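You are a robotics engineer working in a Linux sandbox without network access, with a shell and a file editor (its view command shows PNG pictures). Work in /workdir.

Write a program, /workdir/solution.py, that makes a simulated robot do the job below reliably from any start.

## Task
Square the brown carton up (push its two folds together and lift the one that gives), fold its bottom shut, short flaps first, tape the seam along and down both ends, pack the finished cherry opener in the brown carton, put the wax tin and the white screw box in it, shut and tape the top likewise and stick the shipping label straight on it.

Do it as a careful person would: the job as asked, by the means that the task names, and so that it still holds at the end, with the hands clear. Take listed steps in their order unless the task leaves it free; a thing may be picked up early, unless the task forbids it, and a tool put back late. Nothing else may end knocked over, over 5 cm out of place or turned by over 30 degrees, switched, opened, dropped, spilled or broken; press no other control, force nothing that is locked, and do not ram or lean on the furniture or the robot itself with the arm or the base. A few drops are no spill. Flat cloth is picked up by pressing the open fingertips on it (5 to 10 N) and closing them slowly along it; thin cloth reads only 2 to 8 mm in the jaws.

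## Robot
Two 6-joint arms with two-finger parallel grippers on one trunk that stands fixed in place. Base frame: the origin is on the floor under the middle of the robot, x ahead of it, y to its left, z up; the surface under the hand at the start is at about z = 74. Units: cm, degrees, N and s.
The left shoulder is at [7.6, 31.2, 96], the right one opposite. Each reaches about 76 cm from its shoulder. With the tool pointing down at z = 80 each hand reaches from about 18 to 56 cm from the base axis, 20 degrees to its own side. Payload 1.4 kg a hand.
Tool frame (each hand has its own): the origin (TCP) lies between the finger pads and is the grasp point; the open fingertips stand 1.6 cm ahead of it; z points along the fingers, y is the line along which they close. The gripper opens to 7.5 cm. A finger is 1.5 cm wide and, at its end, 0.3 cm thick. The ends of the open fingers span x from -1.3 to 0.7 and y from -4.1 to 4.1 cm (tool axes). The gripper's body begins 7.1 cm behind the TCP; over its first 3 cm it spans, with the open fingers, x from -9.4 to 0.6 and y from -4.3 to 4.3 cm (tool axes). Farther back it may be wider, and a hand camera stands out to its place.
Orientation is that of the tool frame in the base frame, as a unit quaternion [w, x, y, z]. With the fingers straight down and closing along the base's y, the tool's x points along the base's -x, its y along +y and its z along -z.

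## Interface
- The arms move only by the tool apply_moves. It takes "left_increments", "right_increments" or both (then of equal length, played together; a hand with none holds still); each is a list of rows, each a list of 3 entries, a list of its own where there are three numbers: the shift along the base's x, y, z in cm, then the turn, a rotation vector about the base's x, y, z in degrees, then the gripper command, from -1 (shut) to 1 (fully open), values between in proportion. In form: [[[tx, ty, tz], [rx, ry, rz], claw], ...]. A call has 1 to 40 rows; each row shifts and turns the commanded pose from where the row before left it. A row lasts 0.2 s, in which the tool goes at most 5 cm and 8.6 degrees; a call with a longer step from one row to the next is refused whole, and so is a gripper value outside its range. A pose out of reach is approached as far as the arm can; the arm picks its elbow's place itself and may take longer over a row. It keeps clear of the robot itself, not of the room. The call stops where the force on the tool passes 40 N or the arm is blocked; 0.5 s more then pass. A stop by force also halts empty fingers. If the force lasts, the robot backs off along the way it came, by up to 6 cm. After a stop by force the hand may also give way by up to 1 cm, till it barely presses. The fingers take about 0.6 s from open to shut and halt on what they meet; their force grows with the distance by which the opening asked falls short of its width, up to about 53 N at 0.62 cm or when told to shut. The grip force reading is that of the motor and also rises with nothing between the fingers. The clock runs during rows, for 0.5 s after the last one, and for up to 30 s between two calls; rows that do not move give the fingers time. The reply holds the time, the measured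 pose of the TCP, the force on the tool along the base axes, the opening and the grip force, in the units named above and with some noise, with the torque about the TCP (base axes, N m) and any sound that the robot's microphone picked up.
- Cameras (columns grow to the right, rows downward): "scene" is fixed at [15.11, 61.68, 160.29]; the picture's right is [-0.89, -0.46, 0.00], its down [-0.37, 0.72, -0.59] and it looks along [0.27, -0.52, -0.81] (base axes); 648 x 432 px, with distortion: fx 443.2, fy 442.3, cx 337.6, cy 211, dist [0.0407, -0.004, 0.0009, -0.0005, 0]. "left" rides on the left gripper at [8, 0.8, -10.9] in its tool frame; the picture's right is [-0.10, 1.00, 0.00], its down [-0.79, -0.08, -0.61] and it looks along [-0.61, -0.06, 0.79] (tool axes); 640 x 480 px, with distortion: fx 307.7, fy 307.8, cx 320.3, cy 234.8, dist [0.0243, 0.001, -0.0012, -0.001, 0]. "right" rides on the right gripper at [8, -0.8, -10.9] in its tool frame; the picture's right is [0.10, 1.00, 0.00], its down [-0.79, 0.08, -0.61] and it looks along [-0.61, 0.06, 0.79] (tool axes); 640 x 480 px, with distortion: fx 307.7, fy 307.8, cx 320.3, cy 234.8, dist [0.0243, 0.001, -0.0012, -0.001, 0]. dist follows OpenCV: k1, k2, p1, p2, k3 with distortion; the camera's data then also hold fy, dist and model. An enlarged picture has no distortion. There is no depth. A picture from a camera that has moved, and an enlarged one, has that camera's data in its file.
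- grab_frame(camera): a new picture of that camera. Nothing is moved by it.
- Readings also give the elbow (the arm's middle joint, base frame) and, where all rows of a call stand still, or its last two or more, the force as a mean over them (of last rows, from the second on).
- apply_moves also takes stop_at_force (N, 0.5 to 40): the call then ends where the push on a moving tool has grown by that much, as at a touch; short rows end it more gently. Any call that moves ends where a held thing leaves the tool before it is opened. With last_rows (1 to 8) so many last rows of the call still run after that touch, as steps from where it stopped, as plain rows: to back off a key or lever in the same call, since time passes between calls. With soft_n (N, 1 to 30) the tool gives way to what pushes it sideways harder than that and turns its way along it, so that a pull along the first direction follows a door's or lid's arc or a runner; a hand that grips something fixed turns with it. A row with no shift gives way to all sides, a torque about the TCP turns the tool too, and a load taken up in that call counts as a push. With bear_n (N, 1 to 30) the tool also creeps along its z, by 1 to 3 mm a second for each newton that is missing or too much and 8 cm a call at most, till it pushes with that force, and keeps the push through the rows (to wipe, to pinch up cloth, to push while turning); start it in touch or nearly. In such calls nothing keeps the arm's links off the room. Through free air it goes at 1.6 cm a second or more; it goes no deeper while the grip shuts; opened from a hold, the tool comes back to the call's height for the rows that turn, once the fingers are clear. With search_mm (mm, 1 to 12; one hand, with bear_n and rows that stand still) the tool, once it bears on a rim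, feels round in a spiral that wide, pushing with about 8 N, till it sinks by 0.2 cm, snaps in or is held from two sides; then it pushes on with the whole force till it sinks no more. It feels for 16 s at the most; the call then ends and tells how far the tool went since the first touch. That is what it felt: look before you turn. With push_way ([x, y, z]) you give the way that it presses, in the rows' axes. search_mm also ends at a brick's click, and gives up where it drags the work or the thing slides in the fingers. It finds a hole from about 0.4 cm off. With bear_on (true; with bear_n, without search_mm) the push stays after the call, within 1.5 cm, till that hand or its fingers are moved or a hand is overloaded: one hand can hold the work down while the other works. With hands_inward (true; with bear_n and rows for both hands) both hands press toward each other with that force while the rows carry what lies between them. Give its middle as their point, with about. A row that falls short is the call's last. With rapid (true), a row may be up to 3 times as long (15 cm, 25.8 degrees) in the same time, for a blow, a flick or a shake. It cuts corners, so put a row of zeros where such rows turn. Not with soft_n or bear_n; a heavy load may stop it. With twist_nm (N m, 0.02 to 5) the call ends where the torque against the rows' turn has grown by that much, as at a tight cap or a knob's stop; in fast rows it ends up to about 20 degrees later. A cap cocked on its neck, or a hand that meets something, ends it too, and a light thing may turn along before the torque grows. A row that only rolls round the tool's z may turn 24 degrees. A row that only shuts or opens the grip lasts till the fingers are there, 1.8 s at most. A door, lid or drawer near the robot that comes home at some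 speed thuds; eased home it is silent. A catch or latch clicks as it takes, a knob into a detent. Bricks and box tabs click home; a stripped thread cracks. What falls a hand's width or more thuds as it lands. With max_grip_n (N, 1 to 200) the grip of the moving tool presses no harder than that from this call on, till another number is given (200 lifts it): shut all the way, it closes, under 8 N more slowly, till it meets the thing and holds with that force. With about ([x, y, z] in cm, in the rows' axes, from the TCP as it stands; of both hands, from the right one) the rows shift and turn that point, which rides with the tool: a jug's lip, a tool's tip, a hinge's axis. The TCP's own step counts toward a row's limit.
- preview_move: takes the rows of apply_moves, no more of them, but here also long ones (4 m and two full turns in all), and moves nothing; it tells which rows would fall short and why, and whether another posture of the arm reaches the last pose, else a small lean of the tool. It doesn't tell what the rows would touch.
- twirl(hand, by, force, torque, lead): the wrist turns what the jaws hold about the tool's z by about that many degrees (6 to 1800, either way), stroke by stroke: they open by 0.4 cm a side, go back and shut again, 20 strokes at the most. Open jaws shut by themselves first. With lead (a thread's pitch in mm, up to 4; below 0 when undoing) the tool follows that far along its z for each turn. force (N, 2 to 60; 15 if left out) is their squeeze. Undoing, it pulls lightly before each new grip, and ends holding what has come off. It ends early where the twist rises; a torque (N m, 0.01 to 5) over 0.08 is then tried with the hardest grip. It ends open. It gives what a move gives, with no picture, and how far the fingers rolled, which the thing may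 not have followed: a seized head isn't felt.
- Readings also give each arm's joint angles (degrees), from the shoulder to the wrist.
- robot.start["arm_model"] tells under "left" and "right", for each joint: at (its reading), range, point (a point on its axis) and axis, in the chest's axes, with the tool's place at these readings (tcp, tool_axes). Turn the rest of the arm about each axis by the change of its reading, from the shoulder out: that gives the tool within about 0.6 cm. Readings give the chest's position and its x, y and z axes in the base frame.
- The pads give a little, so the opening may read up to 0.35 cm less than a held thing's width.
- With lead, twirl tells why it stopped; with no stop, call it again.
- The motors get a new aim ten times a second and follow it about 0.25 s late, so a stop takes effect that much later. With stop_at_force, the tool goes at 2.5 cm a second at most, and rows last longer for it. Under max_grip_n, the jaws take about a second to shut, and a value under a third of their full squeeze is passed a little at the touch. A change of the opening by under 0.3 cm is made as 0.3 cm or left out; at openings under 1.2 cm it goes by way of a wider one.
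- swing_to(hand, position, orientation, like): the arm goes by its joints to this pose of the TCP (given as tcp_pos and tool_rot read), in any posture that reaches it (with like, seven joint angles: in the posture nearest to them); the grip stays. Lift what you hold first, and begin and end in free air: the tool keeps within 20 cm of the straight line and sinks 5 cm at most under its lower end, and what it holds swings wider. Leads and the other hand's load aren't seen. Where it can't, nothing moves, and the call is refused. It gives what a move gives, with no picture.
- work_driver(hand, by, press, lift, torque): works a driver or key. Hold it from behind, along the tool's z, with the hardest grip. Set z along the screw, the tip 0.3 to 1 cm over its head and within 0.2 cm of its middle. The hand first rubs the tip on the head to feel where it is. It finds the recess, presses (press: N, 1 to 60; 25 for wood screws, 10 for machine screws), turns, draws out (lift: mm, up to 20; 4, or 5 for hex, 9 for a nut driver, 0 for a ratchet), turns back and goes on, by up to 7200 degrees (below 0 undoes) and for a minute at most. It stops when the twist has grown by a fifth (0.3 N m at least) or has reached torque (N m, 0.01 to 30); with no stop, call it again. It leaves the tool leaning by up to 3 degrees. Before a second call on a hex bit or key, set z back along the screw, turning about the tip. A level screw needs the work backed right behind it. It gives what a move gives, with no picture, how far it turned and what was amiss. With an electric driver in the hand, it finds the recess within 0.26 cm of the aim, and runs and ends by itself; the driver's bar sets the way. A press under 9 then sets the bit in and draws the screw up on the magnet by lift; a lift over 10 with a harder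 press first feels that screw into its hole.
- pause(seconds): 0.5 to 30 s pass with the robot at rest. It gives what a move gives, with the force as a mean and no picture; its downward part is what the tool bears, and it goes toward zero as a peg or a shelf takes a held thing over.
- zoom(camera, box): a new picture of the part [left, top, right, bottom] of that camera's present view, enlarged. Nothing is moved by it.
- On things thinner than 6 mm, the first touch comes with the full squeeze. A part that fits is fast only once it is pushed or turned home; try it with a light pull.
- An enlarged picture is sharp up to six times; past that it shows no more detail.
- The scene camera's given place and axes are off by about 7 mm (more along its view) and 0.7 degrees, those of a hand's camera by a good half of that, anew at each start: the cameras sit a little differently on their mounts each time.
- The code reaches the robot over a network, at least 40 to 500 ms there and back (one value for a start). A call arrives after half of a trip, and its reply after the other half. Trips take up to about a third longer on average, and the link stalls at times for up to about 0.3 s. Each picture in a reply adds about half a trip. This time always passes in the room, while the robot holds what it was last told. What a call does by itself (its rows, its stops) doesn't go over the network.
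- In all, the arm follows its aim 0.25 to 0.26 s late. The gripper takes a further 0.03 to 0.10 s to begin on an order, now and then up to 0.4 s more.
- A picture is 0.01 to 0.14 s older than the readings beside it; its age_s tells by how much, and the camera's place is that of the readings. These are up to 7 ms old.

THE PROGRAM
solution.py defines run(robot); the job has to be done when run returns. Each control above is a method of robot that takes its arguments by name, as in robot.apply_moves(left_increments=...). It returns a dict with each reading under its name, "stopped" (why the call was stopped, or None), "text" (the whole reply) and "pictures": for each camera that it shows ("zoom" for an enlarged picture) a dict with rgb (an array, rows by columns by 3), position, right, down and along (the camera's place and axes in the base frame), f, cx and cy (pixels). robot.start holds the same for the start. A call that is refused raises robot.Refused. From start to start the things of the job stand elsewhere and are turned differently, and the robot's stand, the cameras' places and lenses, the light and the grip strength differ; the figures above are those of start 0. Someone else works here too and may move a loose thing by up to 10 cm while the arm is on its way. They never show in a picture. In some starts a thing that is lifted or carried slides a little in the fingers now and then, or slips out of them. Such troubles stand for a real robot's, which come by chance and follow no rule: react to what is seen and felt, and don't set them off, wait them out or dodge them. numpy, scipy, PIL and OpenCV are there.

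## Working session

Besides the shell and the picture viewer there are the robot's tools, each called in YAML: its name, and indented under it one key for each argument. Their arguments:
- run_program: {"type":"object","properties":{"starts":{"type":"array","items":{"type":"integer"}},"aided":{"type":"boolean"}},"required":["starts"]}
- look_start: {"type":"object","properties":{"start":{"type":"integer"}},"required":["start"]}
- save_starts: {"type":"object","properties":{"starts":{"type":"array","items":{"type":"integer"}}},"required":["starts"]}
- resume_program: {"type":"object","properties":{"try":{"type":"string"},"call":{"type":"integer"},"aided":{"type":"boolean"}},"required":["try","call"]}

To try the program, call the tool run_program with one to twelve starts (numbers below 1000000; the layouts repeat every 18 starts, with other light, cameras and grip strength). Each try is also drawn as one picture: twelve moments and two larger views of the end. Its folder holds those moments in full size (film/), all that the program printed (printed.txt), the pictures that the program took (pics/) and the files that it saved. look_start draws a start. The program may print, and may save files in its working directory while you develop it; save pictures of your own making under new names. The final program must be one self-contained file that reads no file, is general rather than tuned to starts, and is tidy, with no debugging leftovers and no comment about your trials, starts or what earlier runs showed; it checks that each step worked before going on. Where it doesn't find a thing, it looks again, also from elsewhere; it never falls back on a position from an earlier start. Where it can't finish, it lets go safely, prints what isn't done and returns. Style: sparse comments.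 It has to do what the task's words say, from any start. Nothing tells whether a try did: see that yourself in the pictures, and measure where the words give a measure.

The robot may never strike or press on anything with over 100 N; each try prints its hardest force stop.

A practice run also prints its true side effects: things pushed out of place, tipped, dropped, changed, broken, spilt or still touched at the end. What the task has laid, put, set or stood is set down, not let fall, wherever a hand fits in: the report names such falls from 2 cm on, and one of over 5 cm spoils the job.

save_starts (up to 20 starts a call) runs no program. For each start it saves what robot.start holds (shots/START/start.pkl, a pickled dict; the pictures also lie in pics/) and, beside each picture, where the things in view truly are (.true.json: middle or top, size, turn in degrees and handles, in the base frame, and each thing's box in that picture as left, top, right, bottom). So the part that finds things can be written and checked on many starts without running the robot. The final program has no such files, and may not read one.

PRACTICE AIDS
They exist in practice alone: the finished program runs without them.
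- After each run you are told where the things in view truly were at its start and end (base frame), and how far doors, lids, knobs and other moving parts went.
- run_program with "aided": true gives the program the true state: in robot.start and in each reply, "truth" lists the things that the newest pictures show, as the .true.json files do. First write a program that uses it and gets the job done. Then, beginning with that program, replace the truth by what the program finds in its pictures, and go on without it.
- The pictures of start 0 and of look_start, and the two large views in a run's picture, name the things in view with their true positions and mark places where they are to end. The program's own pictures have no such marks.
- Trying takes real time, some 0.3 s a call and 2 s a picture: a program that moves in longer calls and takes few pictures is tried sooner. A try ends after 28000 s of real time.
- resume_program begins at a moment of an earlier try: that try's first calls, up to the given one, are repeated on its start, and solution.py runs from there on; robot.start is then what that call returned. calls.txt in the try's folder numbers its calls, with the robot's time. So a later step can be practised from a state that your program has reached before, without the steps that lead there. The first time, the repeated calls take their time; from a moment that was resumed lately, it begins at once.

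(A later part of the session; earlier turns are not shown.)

View /workdir/dev/m.png

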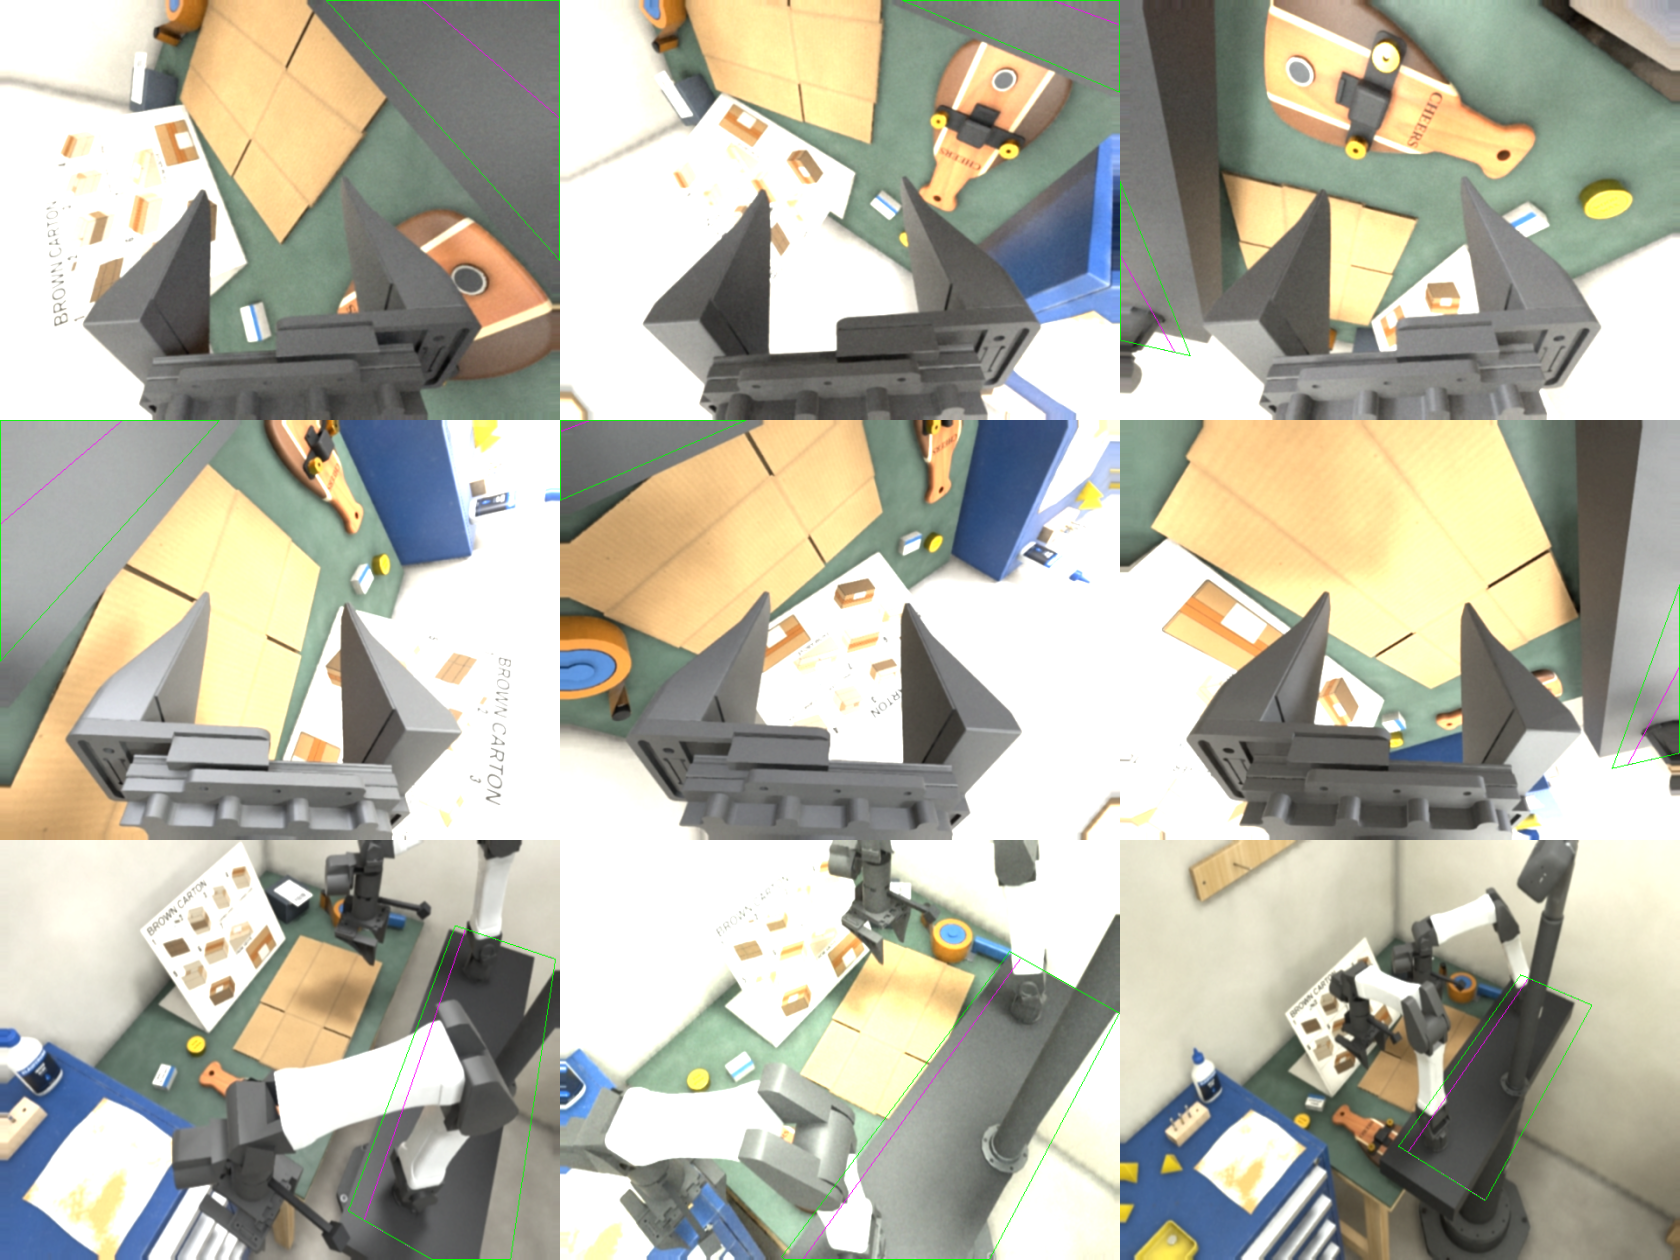

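```bash
cd /workdir && wc -l src/* dev/*.py && cat src/10_geo.py src/20_arms.py
```

```text
  136 src/10_geo.py
  311 src/20_arms.py
  177 src/30_vision.py
   87 src/40_things.py
  158 src/50_eyes.py
   19 src/90_job.py
   15 dev/build.py
   28 dev/c1.py
   52 dev/c2.py
   13 dev/c3.py
   32 dev/c4.py
   19 dev/coll.py
   75 dev/com.py
   41 dev/d1.py
   58 dev/dbg.py
   29 dev/dry.py
   21 dev/gunh.py
   65 dev/hooks.py
  101 dev/kin.py
   14 dev/lay.py
   62 dev/lib.py
   11 dev/mk.py
   12 dev/mont.py
  104 dev/mot.py
   15 dev/t.py
   12 dev/t2.py
   20 dev/vdbg.py
  190 dev/vis.py
 1877 total
"""Squares, packs, tapes and labels a carton. Units: cm, degrees, N. Poses are 4x4 matrices or stacks of them."""
import re
from collections import namedtuple

import cv2
import numpy as np
from numpy.linalg import inv, norm
from scipy.spatial.transform import Rotation


class Trouble(Exception):
    """A step went wrong."""


class Slipped(Trouble):
    """A held thing left the fingers."""


# ---------------------------------------------------------------- geometry

EX, EY, EZ = np.eye(3)
HERE = np.eye(4)


def vec(*parts):
    return np.stack(np.broadcast_arrays(*parts), -1).astype(float)


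def unit(v):
    return v / (norm(v, axis=-1, keepdims=True) + 1e-12)


def ramp(x, low, high):
    return np.clip((x - low) / (high - low), 0, 1)


def sincos(angle):
    return np.sin(np.radians(angle)), np.cos(np.radians(angle))


def grid(*ranges):
    return [a.ravel().astype(float) for a in np.meshgrid(*ranges, indexing="ij")]


def at(x=0, y=0, z=0):
    p = vec(x, y, z)
    T = np.zeros(p.shape[:-1] + (4, 4)) + HERE
    T[..., :3, 3] = p
    return T


def turn_in_plane(i, j, angle):
    s, c = sincos(angle)
    T = np.zeros(np.shape(angle) + (4, 4)) + HERE
    T[..., i, i], T[..., j, j], T[..., j, i], T[..., i, j] = c, c, s, -s
    return T


def rx(angle):
    return turn_in_plane(1, 2, angle)


def ry(angle):
    return turn_in_plane(2, 0, angle)


def rz(angle):
    return turn_in_plane(0, 1, angle)


def turn(rotvec):
    T = np.zeros(np.shape(rotvec)[:-1] + (4, 4)) + HERE
    T[..., :3, :3] = Rotation.from_rotvec(np.radians(rotvec)).as_matrix()
    return T


def rotvec(T):
    return np.degrees(Rotation.from_matrix(T[..., :3, :3]).as_rotvec())


def pos(T):
    return T[..., :3, 3]


def yaw(T):
    return np.degrees(np.arctan2(-T[..., 0, 1], T[..., 1, 1]))


def along(T, vectors):
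    return vectors @ np.swapaxes(T[..., :3, :3], -1, -2)


def apply(T, points):
    return along(T, points) + (pos(T) if np.ndim(points) == 1 else pos(T)[..., None, :])


def between(A, B, shares):
    T = turn(np.outer(shares, rotvec(B @ inv(A)))) @ A
    T[:, :3, 3] = pos(A) + np.outer(shares, pos(B) - pos(A))
    return T


Solid = namedtuple("Solid", "frame corners edges")


def prism(outline, low, high, frame=HERE):
    n = len(outline)
    rims = [(k + i, k + (i + 1) % n) for k in (0, n) for i in range(n)]
    corners = np.array([[*p, z] for z in (low, high) for p in outline], float)
    return Solid(frame, corners, np.array(rims + [(i, i + n) for i in range(n)]))


def block(xs, ys, zs, frame=HERE):
    return prism([(xs[0], ys[0]), (xs[1], ys[0]), (xs[1], ys[1]), (xs[0], ys[1])], *zs, frame)


def drum(x, y, radius, low, high, sides=20):
    return prism(vec(*sincos(np.arange(sides) * 360 / sides)) * radius + (x, y), low, high)


def placed(T, solids):
    return [Solid(T @ s.frame, s.corners, s.edges) for s in solids]


def corners(solids):
    return np.vstack([apply(s.frame, s.corners) for s in solids])


def distance(points, solid):
    """Signed distance to the solid's bounding box."""
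    low, high = solid.corners.min(0), solid.corners.max(0)
    d = np.abs((points - pos(solid.frame)) @ solid.frame[:3, :3] - (low + high) / 2) - (high - low) / 2
    deepest = np.maximum(np.maximum(d[..., 0], d[..., 1]), d[..., 2])
    return np.sqrt(np.maximum(d, 0) ** 2 @ np.ones(3)) + np.minimum(deepest, 0)


# ---------------------------------------------------------------- arms

JOINT_LOW = vec(-148, -88, 2, -88, -88, -118)
JOINT_HIGH = vec(148, 118, 175, 88, 88, 118)
JOINT_AXES = (2, 1, 1, 1, 2, 0)
JOINT_GIVE = np.degrees(1 / vec(80, 80, 80, 10, 10, 10))  # degrees per N m
UNREAD_GIVE = vec(0.1, 0.1, 0.1, 0.1, 0.1, 0.1)  # flex behind the motors, as a share of their own
OPEN = 7.5
DOWN = ry(180)
TIP = vec(-0.3, 0, 1.6)
BY_TIP = at(*-TIP)

# Balls (x, y, z, radius) that cover the links, by the link's number.
LINK_BALLS = {
    1: np.array([(0, 0, 0, 5), (0, 0, 7, 4.5), (0, 0, 13, 4.5), (0, 0, 20, 4.5), (0, 0, 26.4, 5)]),
    2: np.array([(4, 0, 5, 4.5), (10, 0, 6, 4), (15, 0, 6, 4), (20, 0, 6, 4)]),
    3: np.array([(0, 0, 0, 4.8), (4, 0, 3, 4.3), (7.4, 0, 6, 4.5)]),
    6: np.array([(-4.4, 0, -16.6, 4.5), (-4.4, 0, -12, 3.6), (-2, 2.3, -8.3, 2.8), (-2, -2.3, -8.3, 2.8),
                 (-6.8, 2.3, -8.3, 2.8), (-6.8, -2.3, -8.3, 2.8), (8.3, 0, -12, 2.2), (4, 0, -12.5, 1)]),
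}
FINGER_BALLS = np.array([(0.3, 0.1, 1.2, 0.4), (-0.9, 0.1, 1.2, 0.4), (0, 0.2, -0.6, 0.7), (-1.6, 0.2, -0.8, 0.7),
                         (-0.5, 0.7, -2.6, 1.2), (-2.8, 0.7, -3, 1.2), (-1, 1.2, -5, 1.7), (-4.8, 1.2, -5.4, 1.7)])
UPPER_ARM, FOREARM_END = 5, 12

Load = namedtuple("Load", "name pose weight centre balls")


def links(side, q):
    """The frames of the six links and of the tool."""
    q = np.moveaxis(q, -1, 0)
    frames = [at(6, 30 * side, 96) @ rz(q[0])]
    for step in (at(2) @ ry(q[1]), at(z=26.4) @ ry(q[2] - 90), at(24.5, 0, 6) @ ry(q[3]),
                 at(7.4) @ rz(q[4]), rx(q[5]), ry(90) @ at(4.4, 0, 16.63)):
        frames.append(frames[-1] @ step)
    return frames


def joints(side, T):
    """Joint angles for a tool pose, and how much farther the arm could stretch."""
    wrist = apply(T, vec(-4.4, 0, -16.63)) - vec(6, 30 * side, 96)
    swing = np.arctan2(wrist[..., 1], wrist[..., 0])
    M = rz(-np.degrees(swing)) @ T @ ry(-90)
    pitch = np.arctan2(-M[..., 2, 0], M[..., 0, 0])
    out = norm(wrist[..., :2], axis=-1) - 2 - 7.4 * np.cos(pitch)
    up = wrist[..., 2] + 7.4 * np.sin(pitch)
    a, b, d = 26.4, np.hypot(24.5, 6), np.hypot(out, up)
    shoulder = np.arctan2(out, up) - np.arccos(np.clip((a * a + d * d - b * b) / (2 * a * d), -1, 1))
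    elbow = np.pi - np.arccos(np.clip((a * a + b * b - d * d) / (2 * a * b), -1, 1)) + np.arctan2(6, 24.5)
    return np.degrees(vec(swing, shoulder, elbow, pitch - shoulder - elbow + np.pi / 2,
                          np.arcsin(np.clip(M[..., 1, 0], -1, 1)), np.arctan2(-M[..., 1, 2], M[..., 1, 1]))), a + b - d


class Arm:
    """One arm. Poses and angles are the true ones: the readings corrected by the calibration."""

    def __init__(self, name, reply):
        self.name, self.side = name, 1 if name == "left" else -1
        self.offset, self.base = np.zeros(6), HERE
        self.trim, self.width, self.load = np.zeros(6), OPEN, None
        self.sent = None
        self.read(reply)
        self.relax()

    def read(self, reply):
        w, *xyz = reply[self.name + "_tool_rot"]
        self.read_pose = at(*reply[self.name + "_tcp_pos"])
        self.read_pose[:3, :3] = Rotation.from_quat([*xyz, w]).as_matrix()
        self.opening = reply[self.name + "_opening"]
        if self.sent is None:
            self.sent = self.read_pose
        motors = joints(self.side, self.read_pose)[0]
        self.lag = joints(self.side, self.sent)[0] - motors
        self.raw = motors - UNREAD_GIVE * self.lag

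    def relax(self):
        self.goal, self.push, self.point = self.pose, np.zeros(3), TIP

    @property
    def q(self):
        return self.raw + self.offset

    @property
    def pose(self):
        return self.tool(self.q)

    def tool(self, q):
        return self.base @ links(self.side, q)[-1]

    def solve(self, T):
        """Joint angles for a pose and their margin to the limits, below 0 if it is out of reach."""
        q, spare = joints(self.side, inv(self.base) @ T)
        motors = q - self.offset
        return q, np.minimum(np.minimum(motors - JOINT_LOW, JOINT_HIGH - motors).min(-1), 6 * spare)

    def levers(self, q, point):
        """Joint torques per newton at a point of the tool."""
        frames = links(self.side, q)
        p = apply(frames[-1], point)
        return np.stack([np.cross(F[..., :3, k], p - pos(F)) / 100 for F, k in zip(frames, JOINT_AXES)], -2)

    def carrying(self, q):
        if not self.load:
            return 0
        return self.levers(q, apply(self.load.pose, self.load.centre))[..., 2] * self.load.weight

    def command(self, q, push):
        """The pose to ask for, so that the soft joints stand at q while the hand pushes."""
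        torque = (self.levers(q, self.point) * push[..., None, :]).sum(-1) + self.carrying(q)
        motors = q - self.offset + self.trim + torque * JOINT_GIVE * (1 + UNREAD_GIVE)
        return links(self.side, np.clip(motors, np.maximum(JOINT_LOW + 0.5, vec(*[-180] * 2, 19, *[-180] * 3)), JOINT_HIGH - 0.5))[-1]

    def felt(self):
        """The push that the joints' lag shows."""
        weight = 1 / vec(0.5, 0.8, 0.8, 0.08, 0.08, 0.08)
        torque = self.lag / JOINT_GIVE - self.carrying(self.q)
        return np.linalg.lstsq(self.levers(self.q, self.point) * weight[:, None], torque * weight, rcond=None)[0]

    def balls(self, q, width=None):
        width = self.width if width is None else width
        frames = links(self.side, q)
        parts = list(LINK_BALLS.items())
        parts += [(6, (FINGER_BALLS + (0, width / 2, 0, 0)) * (1, s, 1, 1)) for s in (1, -1)]
        if self.load:
            parts.append((6, np.c_[apply(self.load.pose, self.load.balls[:, :3]), self.load.balls[:, 3]]))
        centres = np.concatenate([apply(frames[k], b[:, :3]) for k, b in parts], -2) + pos(self.base)
        return centres, np.concatenate([b[:, 3] for _, b in parts])

    def way(self, poses, push=(0, 0, 0), point=None):
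        """A straight way through poses, pushing at a point of the tool."""
        poses = np.reshape(poses, (-1, 4, 4))
        push = np.reshape(push, (-1, 3))
        count = max(len(poses), len(push))
        return self, poses * np.ones((count, 1, 1)), push * np.ones((count, 1)), self.point if point is None else point


def ball_gap(a, radii_a, b, radii_b):
    squares = (a ** 2).sum(-1)[..., None] + (b ** 2).sum(-1)[..., None, :] - 2 * a @ np.swapaxes(b, -1, -2)
    return (np.sqrt(np.abs(squares)) - radii_a[:, None] - radii_b).min((-1, -2))


PLATFORM = block((-12, 12), (-40, 40), (70, 89.5))
MAST_RADIUS = 4


class Motion:
    """Moves the arms round whatever self.room holds."""

    def __init__(self, robot):
        self.robot = robot
        self.arms = self.left, self.right = Arm("left", robot.start), Arm("right", robot.start)
        self.room = {}
        self.heard = ""
        self.random = np.random.RandomState(0)

    def other(self, arm):
        return self.right if arm is self.left else self.left

    def take(self, reply):
        """Read a reply; raise if the call ended early."""
        short = re.findall(r"(left|right) hand out of reach", reply["text"])
        self.heard += " " + str(reply.get("heard", ""))
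        for arm in self.arms:
            if reply["stopped"] or arm.name in short:
                arm.sent = None
            arm.read(reply)
        if reply["stopped"] or short:
            for arm in self.arms:
                arm.relax()
            why = reply["stopped"] or "a pose was out of reach"
            raise (Slipped if "left the tool" in why else Trouble)(why)

    def pause(self, seconds):
        self.take(self.robot.pause(seconds=seconds))

    def send(self, commands, **options):
        """Play each arm's commanded poses together, in rows no longer than the robot takes."""
        paths = {arm: np.concatenate([[arm.sent], poses]) for arm, poses in commands.items()}
        parts = np.max([np.maximum(norm(np.diff(pos(P), axis=0), axis=1) / 4.9, norm(rotvec(P[1:] @ inv(P[:-1])), axis=1) / 8.5)
                        for P in paths.values()], 0).astype(int) + 1
        paths = {arm: np.concatenate([P[:1]] + [between(A, B, np.arange(1, n + 1) / n) for A, B, n in zip(P, P[1:], parts)])
                 for arm, P in paths.items()}
        for first in range(0, parts.sum(), 40):
            rows = {}
            for arm, P in paths.items():
                P = P[first:first + 41]
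                steps = zip(np.diff(pos(P), axis=0).tolist(), rotvec(P[1:] @ inv(P[:-1])).tolist())
                rows[arm.name + "_increments"] = [[*step, float(2 * arm.width / OPEN - 1)] for step in steps]
            reply = self.robot.apply_moves(**rows, **options)
            played = max(map(int, re.findall(r"hand out of reach.*?row (\d+)", reply["text"])), default=40)
            for arm, P in paths.items():
                arm.sent = P[first:first + played + 1][-1]
            self.take(reply)

    def move(self, *ways, step=2.0, spin=6.0, **options):
        """Follow straight ways with one hand, or with both in step."""
        count = max(len(w[1]) for w in ways)
        stations = np.arange(count + 1)
        paths = [(arm, np.concatenate([[arm.goal], P])[np.minimum(stations, len(P))],
                  np.vstack([arm.push, F])[np.minimum(stations, len(P))], point) for arm, P, F, point in ways]
        parts = np.max([np.max([norm(np.diff(apply(P, point), axis=0), axis=1) / step, norm(np.diff(F, axis=0), axis=1) / (3 * step),
                                norm(rotvec(P[1:] @ inv(P[:-1])), axis=1) / spin], 0) for _, P, F, point in paths], 0).astype(int) + 1
        shares = [np.arange(1, n + 1) / n for n in parts]
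        commands = {}
        for arm, P, F, point in paths:
            q, margin = arm.solve(np.concatenate([between(A, B, s) for A, B, s in zip(P, P[1:], shares)]))
            if margin.min() < -6:
                raise Trouble(f"the {arm.name} hand cannot reach its way")
            arm.point = point
            commands[arm] = arm.command(q, np.vstack([a + np.outer(s, b - a) for a, b, s in zip(F, F[1:], shares)]))
        for arm, P, F, _ in paths:
            arm.goal, arm.push = P[-1], F[-1]
        self.send(commands, **options)

    def shift(self, arm, by, **options):
        self.move(arm.way(at(*by) @ arm.goal), **options)

    def settle(self, *arms, within=0.15):
        """Trim away what friction leaves between the hands and their goals."""
        for _ in range(3):
            late = [arm for arm in arms if norm(apply(arm.pose, arm.point) - apply(arm.goal, arm.point)) > within]
            if not late:
                return
            for arm in late:
                arm.trim = arm.trim + np.clip(arm.solve(arm.goal)[0] - arm.q, -1.5, 1.5)
            self.move(*[arm.way(arm.goal, arm.push) for arm in late])

    def grip(self, arm, width, force=None):
        arm.width = width
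        self.move(arm.way(arm.goal, arm.push), **({"max_grip_n": force} if force else {}))

    def clearance(self, arm, q, skip=(), width=None):
        """The least gap between the arm at q and the room, the robot's body and the other arm."""
        centres, radii = arm.balls(q, arm.opening if width is None and arm.load else width)
        gaps = [(norm(centres[..., :2], axis=-1) - radii - MAST_RADIUS).min(-1),
                (distance(centres, PLATFORM) - radii)[..., UPPER_ARM:].min(-1),
                ball_gap(centres[..., FOREARM_END:, :], radii[FOREARM_END:], centres[..., :UPPER_ARM, :], radii[:UPPER_ARM])]
        other = self.other(arm)
        if "arms" not in skip:
            gaps.append(ball_gap(centres, radii, *other.balls(other.q, other.opening)))
        gaps += [(distance(centres, solid) - radii).min(-1)
                 for name, solids in self.room.items() if name not in skip for solid in solids]
        return np.min(gaps, 0)

    def rate(self, arm, poses, skip=(), width=None, room=2.5):
        """How comfortably the arm stands at each pose: 1 at best, below 0 where it cannot."""
        q, margin = arm.solve(poses)
        rating = np.asarray(np.minimum(margin / 15, 1))
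        rating[rating > 0] = np.minimum(rating[rating > 0], self.clearance(arm, q[rating > 0], skip, width) / room)
        return rating

    def route(self, arm, goal, skip=(), room=2.5):
        """Joint angles to pass on the way to a goal, found by growing a tree from each end."""
        width = arm.opening if arm.load else max(arm.width, arm.opening)
        ends = np.array([arm.solve(arm.goal)[0], goal])
        tight = self.clearance(arm, ends, skip, width) - 0.3
        pace = vec(1, 1, 1, 0.7, 0.6, 0.5)

        def free(a, b):
            """For stacks of joint-space lines, the share of each that is free."""
            count = int(norm((b - a) * pace, axis=-1).max() / 3.5) + 2
            q = a[:, None] + (b - a)[:, None] * np.linspace(0, 1, count + 1)[1:, None]
            need = np.minimum((tight + 0.06 * norm((q[..., None, :] - ends) * pace, axis=-1)).min(-1), room)
            return np.cumprod(self.clearance(arm, q, skip, width) >= need, 1).mean(1)

        if free(ends[:1], ends[1:])[0] == 1:
            return ends
        trees = [[[ends[0]]], [[ends[1]]]]
        for attempt in range(24):
            grown, facing = trees[attempt % 2], trees[1 - attempt % 2]
            aims = ends[0] + np.outer(self.random.rand(30), ends[1] - ends[0])
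            aims = np.clip(aims + self.random.randn(30, 6) * (14 + attempt) / pace, JOINT_LOW + vec(8, 8, 25, 8, 8, 8), JOINT_HIGH - 8)

            def nearest(tree, targets):
                tips = np.array([path[-1] for path in tree])
                k = norm((tips - targets[:, None]) * pace, axis=2).argmin(1)
                return [tree[i] for i in k], tips[k]

            stems, tips = nearest(grown, aims)
            shares = free(tips, aims)
            tips = tips + (aims - tips) * shares[:, None]
            new = [stem + [tip] for stem, tip in zip(stems, tips)]
            grown += [path for path, share in zip(new, shares) if share > 0]
            rests, meets = nearest(facing, tips)
            paths = [np.array(a + b[::-1]) for a, b, share in zip(new, rests, free(tips, meets)) if share == 1]
            if paths:
                path = min(paths, key=lambda p: norm(np.diff(p, axis=0) * pace, axis=1).sum())
                return path[::-1] if attempt % 2 else path
        raise Trouble(f"the {arm.name} arm finds no free way")

    def travel(self, arm, pose, width=None, skip=()):
        """Go to a pose through free air."""
        goal, margin = arm.solve(pose)
        if margin < -3:
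            raise Trouble(f"the {arm.name} hand cannot reach its goal")
        if width is not None:
            arm.width = width
        path = self.route(arm, goal, skip)
        q = np.vstack([np.linspace(a, b, 60) for a, b in zip(path, path[1:])])
        P = arm.tool(q)
        rows = np.maximum(norm(np.diff(pos(P), axis=0), axis=1) / 4.5, norm(rotvec(P[1:] @ inv(P[:-1])), axis=1) / 7.8)
        rows = np.r_[0, np.cumsum(np.maximum(rows, np.abs(np.diff(q, axis=0)).max(1) / 9))]
        marks = np.r_[np.linspace(0, max(rows[-1] - 0.4, 0), int(rows[-1]) + 2)[1:], rows[-1]]
        q = vec(*[np.interp(marks, rows, angles) for angles in q.T])
        arm.goal, arm.push, arm.point, arm.trim = pose, np.zeros(3), TIP, np.zeros(6)
        self.send({arm: arm.command(q, np.zeros(3))})

    def rest(self, arm):
        """Draw the arm up and aside."""
        self.travel(arm, arm.tool(vec(5 + 5 * arm.side, -25, 95, 55, 0, 0)))
```

```bash
cd /workdir && cat src/30_vision.py src/40_things.py
```

```text
# ---------------------------------------------------------------- pictures

def hand_solids(opening):
    finger = np.array([(0.7, 0, 1.6), (-1.3, 0, 1.6), (-1.3, 0.4, 1.6), (0.7, 0.4, 1.6), (0.8, 0, -7.1),
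                       (-9.4, 0, -7.1), (0.8, 2.8, -6.5), (0.8, 2.6, -4.5), (-4, 3, -5)]) + (0, opening / 2, 0)
    return [block((-9.5, 1.5), (-5.75, 5.75), (-14.7, -6.9))] + [Solid(HERE, finger * (1, s, 1), None) for s in (1, -1)]


class View:
    """An undistorted picture with the pose of its camera."""

    def __init__(self, picture, cast=(0, 0)):
        self.f, self.mid, self.cast = picture["f"], vec(picture["cx"], picture["cy"]), cast
        ideal = np.array([[self.f, 0, self.mid[0]], [0, self.f, self.mid[1]], [0, 0, 1]])
        lens = ideal.copy()
        lens[1, 1] = picture.get("fy", self.f)
        height, width = picture["rgb"].shape[:2]
        u, v = cv2.initUndistortRectifyMap(lens, np.array(picture.get("dist", [0.0] * 5)), None, ideal, (width, height), cv2.CV_32F)
        rgb = cv2.remap(np.ascontiguousarray(picture["rgb"]), u, v, cv2.INTER_LINEAR, borderMode=cv2.BORDER_REPLICATE)
        self.rgb = cv2.GaussianBlur(rgb, (0, 0), 0.8)
        self.size = vec(width, height)
        self.hidden = self.rim = (u < 0) | (v < 0) | (u > width - 1) | (v > height - 1)
        ahead = unit(vec(*picture["along"]))
        down = unit(np.cross(ahead, picture["right"]))
        self.pose = at(*picture["position"])
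        self.pose[:3, :3] = vec(np.cross(down, ahead), down, ahead)

    def tones(self):
        """Log ratios of red to green and of green to blue, and brightness."""
        r, g, b = cv2.split(np.log(self.rgb + np.float32(6)))
        return r - g - np.float32(self.cast[0]), g - b - np.float32(self.cast[1]), np.exp(np.maximum(np.maximum(r, g), b)) - 6

    def project(self, points):
        d = (points - pos(self.pose)) @ self.pose[:3, :3]
        return self.mid + self.f * d[..., :2] / np.maximum(d[..., 2:], 1e-3)

    def ray(self, uv):
        xy = (uv - self.mid) / self.f
        return along(self.pose, vec(xy[..., 0], xy[..., 1], 1))

    def paint(self, solids, grow=0):
        mask = np.zeros(self.rim.shape, np.uint8)
        for solid in solids:
            points = corners([solid])
            depth = (points - pos(self.pose)) @ self.pose[:3, 2] - 1
            ahead, behind = points[depth > 0], points[depth <= 0]
            if len(ahead):
                share = depth[depth > 0][:, None] / (depth[depth > 0][:, None] - depth[depth <= 0])
                cuts = ahead[:, None] + (behind - ahead[:, None]) * share[..., None]
                uv = self.project(np.vstack([ahead, cuts.reshape(-1, 3)]))
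                cv2.fillConvexPoly(mask, cv2.convexHull(np.round(uv * 8).astype(np.int32)), 1, shift=3)
        return (cv2.dilate(mask, np.ones((2 * grow + 1,) * 2, np.uint8)) if grow else mask) > 0

    def paint_balls(self, centres, radii):
        mask = np.zeros(self.rim.shape, np.uint8)
        depths = (centres - pos(self.pose)) @ self.pose[:3, 2]
        for uv, radius, depth in zip(self.project(centres), radii, depths):
            if depth > radius:
                cv2.circle(mask, (int(uv[0]), int(uv[1])), int(self.f * radius / depth) + 4, 1, -1)
        return mask > 0


def sample(image, uv, outside=0.0):
    places = np.clip(uv, -9, 9999).astype(np.float32).reshape(-1, uv.shape[-2], 2)
    got = cv2.remap(np.asarray(image, np.float32), places, None, cv2.INTER_LINEAR, borderValue=outside)
    return got.reshape(uv.shape[:-1] + image.shape[2:])


def shown(views, colour, points):
    """For each point, how well the views that see it agree with a colour, and how many do see it."""
    total, count = 0, 0
    for view in views:
        uv = view.project(points)
        seen = sample(view.hidden, uv, 1.0) == 0
        total, count = total + seen * sample(colour(*view.tones()), uv), count + seen
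    return total / np.maximum(count, 1), count


def outline(view, solids, pitch=6):
    """Points on the solids' common silhouette, as corner pairs and shares between them, with outward normals."""
    points = corners(solids)
    firsts = np.cumsum([0] + [len(s.corners) for s in solids])
    edges = np.vstack([s.edges + k for s, k in zip(solids, firsts)])
    span = norm(np.diff(view.project(points)[edges], axis=1)[:, 0], axis=1)
    count = np.clip(np.round(span / pitch), span > 2.5, 80).astype(int)
    pairs = np.repeat(edges, count, axis=0)
    share = np.concatenate([(np.arange(n) + 0.5) / max(n, 1) for n in count])[:, None]
    a, b = points[pairs[:, 0]], points[pairs[:, 1]]
    marks = a + (b - a) * share
    uv = view.project(marks)
    normal = unit((view.project(marks + (b - a) * 1e-3) - uv)[:, ::-1] * (1, -1))
    if not len(uv):
        return pairs, share, normal
    one, other = sample(view.paint(solids), np.array([uv + 1.5 * normal, uv - 1.5 * normal]))
    keep = (np.abs(one - other) > 0.7) & ((marks - pos(view.pose)) @ view.pose[:3, 2] > 3)
    keep &= np.all((uv > 6) & (uv < view.size - 7), axis=1)
    return pairs[keep], share[keep], (normal * np.sign(other - one)[:, None])[keep]


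def find_edges(view, score, uv, normal, reach):
    """How far along each normal the thing ends in the picture, whether it does, and whether that could be seen."""
    steps = np.arange(-reach - 4, reach + 5)
    lines = uv[:, None] + normal[:, None] * steps[:, None]
    inside, hidden = sample(score, lines) / 255, sample(view.hidden, lines, 1.0) > 0
    k = np.arange(4, len(steps) - 4)
    drop = (inside[:, k - 2] + inside[:, k - 3] - inside[:, k + 2] - inside[:, k + 3]) / 2
    drop[hidden[:, k - 4] | hidden[:, k] | hidden[:, k + 4]] = 0
    change = norm(np.gradient(sample(view.rgb, lines), axis=1), axis=2)
    sharp = change[:, k] / (change[:, k] + 15)
    best = np.argmax((drop > 0.4) * (drop + sharp) * (1 - 0.35 * np.abs(steps[k]) / reach), axis=1)
    rows = np.arange(len(uv))
    near = k[best][:, None] + np.arange(-2, 3)
    weight = change[rows[:, None], near] ** 2 + 1e-6
    return (steps[near] * weight).sum(1) / weight.sum(1), drop[rows, best] > 0.4, ~hidden[:, reach:reach + 9].any(1)


def fit(views, model, guess, spread, reaches=(24, 14, 8, 4, 3), start=None):
    """Fit a model's silhouettes to pictures; model(x) gives solids by their colour and may move the cameras.

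    Returns the parameters and the share of the visible outline that matches."""
    guess, spread = np.array(guess, float), np.array(spread, float)
    x = np.array(guess if start is None else start, float)
    free = np.flatnonzero(spread)
    scores = [(view, colour, (255 * colour(*view.tones())).astype(np.uint8)) for view in views for colour in model(x)]

    def seen(x):
        points = {colour: corners(solids) for colour, solids in model(x).items()}
        return [view.project(points[colour][pairs[:, 0]] * (1 - share) + points[colour][pairs[:, 1]] * share)
                for (view, colour, _), (pairs, share, _) in zip(scores, marks)]

    def across(x):
        return np.concatenate([(uv * mark[2]).sum(1) for uv, mark in zip(seen(x), marks)])

    for reach in reaches:
        parts = model(x)
        marks = [outline(view, parts[colour]) for view, colour, _ in scores]
        found = [find_edges(view, score, uv, mark[2], reach)
                 for (view, _, score), uv, mark in zip(scores, seen(x), marks) if len(uv)]
        if not found:
            return x, 0.0
        gap, good, clear = (np.concatenate(part) for part in zip(*found))
        now = across(x)
        slope = np.column_stack([across(x + np.eye(len(x))[i] * spread[i] * 0.01) - now for i in free]) * 100
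        step = np.zeros(len(free))
        for scale in (reach, reach / 2, reach / 4, reach / 4):
            weight = good / (1 + ((gap - slope @ step) / scale) ** 2) / (2 + reach / 2) ** 2
            step = np.linalg.solve(slope.T @ (slope * weight[:, None]) + np.eye(len(free)),
                                   slope.T @ (weight * gap) - (x - guess)[free] / spread[free])
        x[free] += step * spread[free]
    model(x)
    return x, np.sum(good & (np.abs(gap - slope @ step) < 0.7 * reach)) / max(clear.sum(), 12)


def search(views, colour, solids, height, xs, ys, yaws, taken=(), count=3, cell=0.5):
    """The likeliest places (x, y, yaw) of a shape whose section at this height has a colour."""
    X, Y = np.meshgrid(np.arange(*xs, cell), np.arange(*ys, cell))
    score, seen = shown(views, colour, vec(X, Y, height))
    for solid in taken:
        score[distance(vec(X, Y, np.c_[[0.5, 3]][..., None] + TABLE), solid).min(0) < 0.7] = 0
    plan = ((score - 0.4) * (seen > 0)).astype(np.float32)
    half = int(norm(corners(solids)[:, :2], axis=1).max() / cell) + 5
    matches = []
    for angle in yaws:
        shape = np.zeros((2 * half + 1,) * 2, np.float32)
        for solid in placed(rz(angle), solids):
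            cv2.fillConvexPoly(shape, cv2.convexHull(np.round(corners([solid])[:, :2] / cell + half).astype(np.int32)), 1)
        ring = cv2.dilate(shape, np.ones((9, 9), np.uint8)) - cv2.dilate(shape, np.ones((3, 3), np.uint8))
        matches.append(cv2.filter2D(plan, -1, shape / shape.sum() - 0.7 * ring / ring.sum(), borderType=cv2.BORDER_CONSTANT))
    best, angles = np.max(matches, 0), np.argmax(matches, 0)
    places = []
    for _ in range(count):
        k = best.argmax()
        places.append(vec(X.flat[k], Y.flat[k], yaws[angles.flat[k]]))
        best[np.hypot(X - X.flat[k], Y - Y.flat[k]) < 4] = -9
    return places


# ---------------------------------------------------------------- things

TABLE = 74.0


def brown(red, yellow, bright):
    return ramp(red + yellow, 0.2, 0.36) * ramp(red, 0.0, 0.08) * ramp(bright, 25, 45)


def green(red, yellow, bright):
    return ramp(-red, 0.03, 0.09) * ramp(yellow - red, 0.08, 0.16) * ramp(yellow, -0.08, 0)


def blue(red, yellow, bright):
    return ramp(-red - yellow, 0.25, 0.5) * ramp(-yellow, 0.05, 0.2)


def orange(red, yellow, bright):
    return ramp(yellow, 0.38, 0.5) * ramp(red, 0.16, 0.24)


def lemon(red, yellow, bright):
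    return ramp(yellow - 2 * np.abs(red), 0.05, 0.25) * ramp(yellow, 0.25, 0.45)


def white(red, yellow, bright):
    return ramp(-np.abs(red) - np.abs(yellow), -0.24, -0.14) * ramp(bright, 105, 165)


def white_or_blue(red, yellow, bright):
    return (1 - green(red, yellow, bright)) * ramp(-red - yellow, -0.25, -0.12) * ramp(bright + 60 * np.minimum(yellow, 0), 55, 85)


def on_table(x):
    return at(x[0], x[1], TABLE) @ rz(x[2])


BOARD, FLAT = 0.36, 2
LONG, WIDE, HIGH, FLAP = 30.0, 16.4, 12.1, 8.3
LYING = WIDE / 2 + BOARD


def carton_solids(shear=90, bottom=(0, 0, 0, 0), top=(0, 0, 0, 0)):
    """The carton about its middle, front wall toward -z, bottom toward -x. Flap angles: front, left, back, right."""
    wall, solids = at(0, -LONG / 2, -WIDE / 2), []
    for i, (length, bend) in enumerate(((LONG, 180 - shear), (WIDE, shear)) * 2):
        half = HIGH / 2 - BOARD * (i % 2)
        solids.append(block((-HIGH / 2, HIGH / 2), (-0.1, length + 0.1), (-BOARD, 0), wall))
        for end, angles in ((-1, bottom), (1, top)):
            solids.append(block((0, end * FLAP), (0.15, length - 0.15), (-BOARD / 2, BOARD / 2),
                                wall @ at(end * half, 0, -BOARD / 2) @ ry(-end * angles[i])))
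        wall = wall @ at(y=length) @ rx(bend)
    return solids


# The gun lying on its side plate: the roller stands on the origin, the handle points toward -x.
GUN_RISE, HANDLE_Y = 2.9, 3.45
HANDLE = prism([(HANDLE_Y + y, GUN_RISE + z) for s in (1, -1) for y, z in s * vec([1.1, 0.7, -0.7, -1.1], [1.45, 1.85, 1.85, 1.45])],
               -29.4, -16.8, rz(90) @ rx(90))
ROLL, HUB, ROLLER = drum(-10.6, 5.95, 5.4, 0.5, 5.3), drum(-10.6, 5.95, 3.4, 5.3, 5.4), drum(0, 0, 1.2, 0.5, 5.3, 10)

OPENER_SIDE = np.array([(-13.9, 3), (-13, 5.5), (-11, 6.6), (-8, 7.25), (-5, 7), (-2, 6.3), (1, 5.1), (3.5, 3.9),
                        (5.3, 2.55), (10, 2.45), (11.5, 3.3), (13, 3.1), (13.8, 2)])
OPENER = [prism(np.vstack([part, part[::-1] * (1, -1)]), 0, 1.9) for part in (OPENER_SIDE[:9], OPENER_SIDE[8:10], OPENER_SIDE[9:])]
TIN, BOX = drum(0, 0, 2.5, 0, 2.2), block((-2.75, 2.75), (-2, 2), (0, 2))
LABEL_RISE = 7.5
LABEL = block((-5.7, 5.7), (-3.8, 3.8), (LABEL_RISE, LABEL_RISE + 0.02))

# looks: solids by colour; mark: what is searched for first, and at which height; bulk: what the arms keep off.
Kind = namedtuple("Kind", "looks mark yaws bulk")
KINDS = {
    "table": Kind({green: [block((-31.5, 31.5), (-47.3, 47.3), (-0.02, 0))]}, None, [0],
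                  [block((-31.5, 60), (-60, 60), (-60, 0)), block((-150, 60), (-90, -47.3), (-60, 150)),
                   block((32, 60), (-90, 90), (-60, 150)), block((-14, 60), (47.3, 120), (-60, 16.5)),
                   block((12, 60), (49, 120), (0, 34))]),
    "leaflet": Kind({white: [block((0, 0.3), (-21, 21), (0, 29.7), ry(27))]}, (white, [block((0, 2.5), (-21, 21), (0, 1))], 0),
                    np.arange(-24, 25, 3), [block((0, 12), (-21, 21), (0, 29.7), ry(27))]),
    "gun": Kind({blue: [HANDLE, HUB], orange: [ROLL]}, (blue, [HANDLE, HUB], 4.8), np.arange(0, 360, 5),
                [HANDLE, ROLL, block((-6, 1.2), (-1.2, 4), (0, 5.8))]),
    "opener": Kind({brown: OPENER}, None, np.arange(0, 360, 6), OPENER + [block((-6, -1), (-6.6, 6.6), (0, 4.1))]),
    "tin": Kind({lemon: [TIN]}, None, [0], [TIN]),
    "label": Kind({white: [LABEL]}, None, np.arange(-84, 91, 6), [LABEL]),
    "box": Kind({white_or_blue: [BOX]}, (blue, [block((-2.75, 2.75), (-0.7, 0.7), (0, 2))], 2), np.arange(0, 180, 15), [BOX]),
}
FEEDER = block((-3.3, 8.5), (-6, 6), (0, LABEL_RISE))
```

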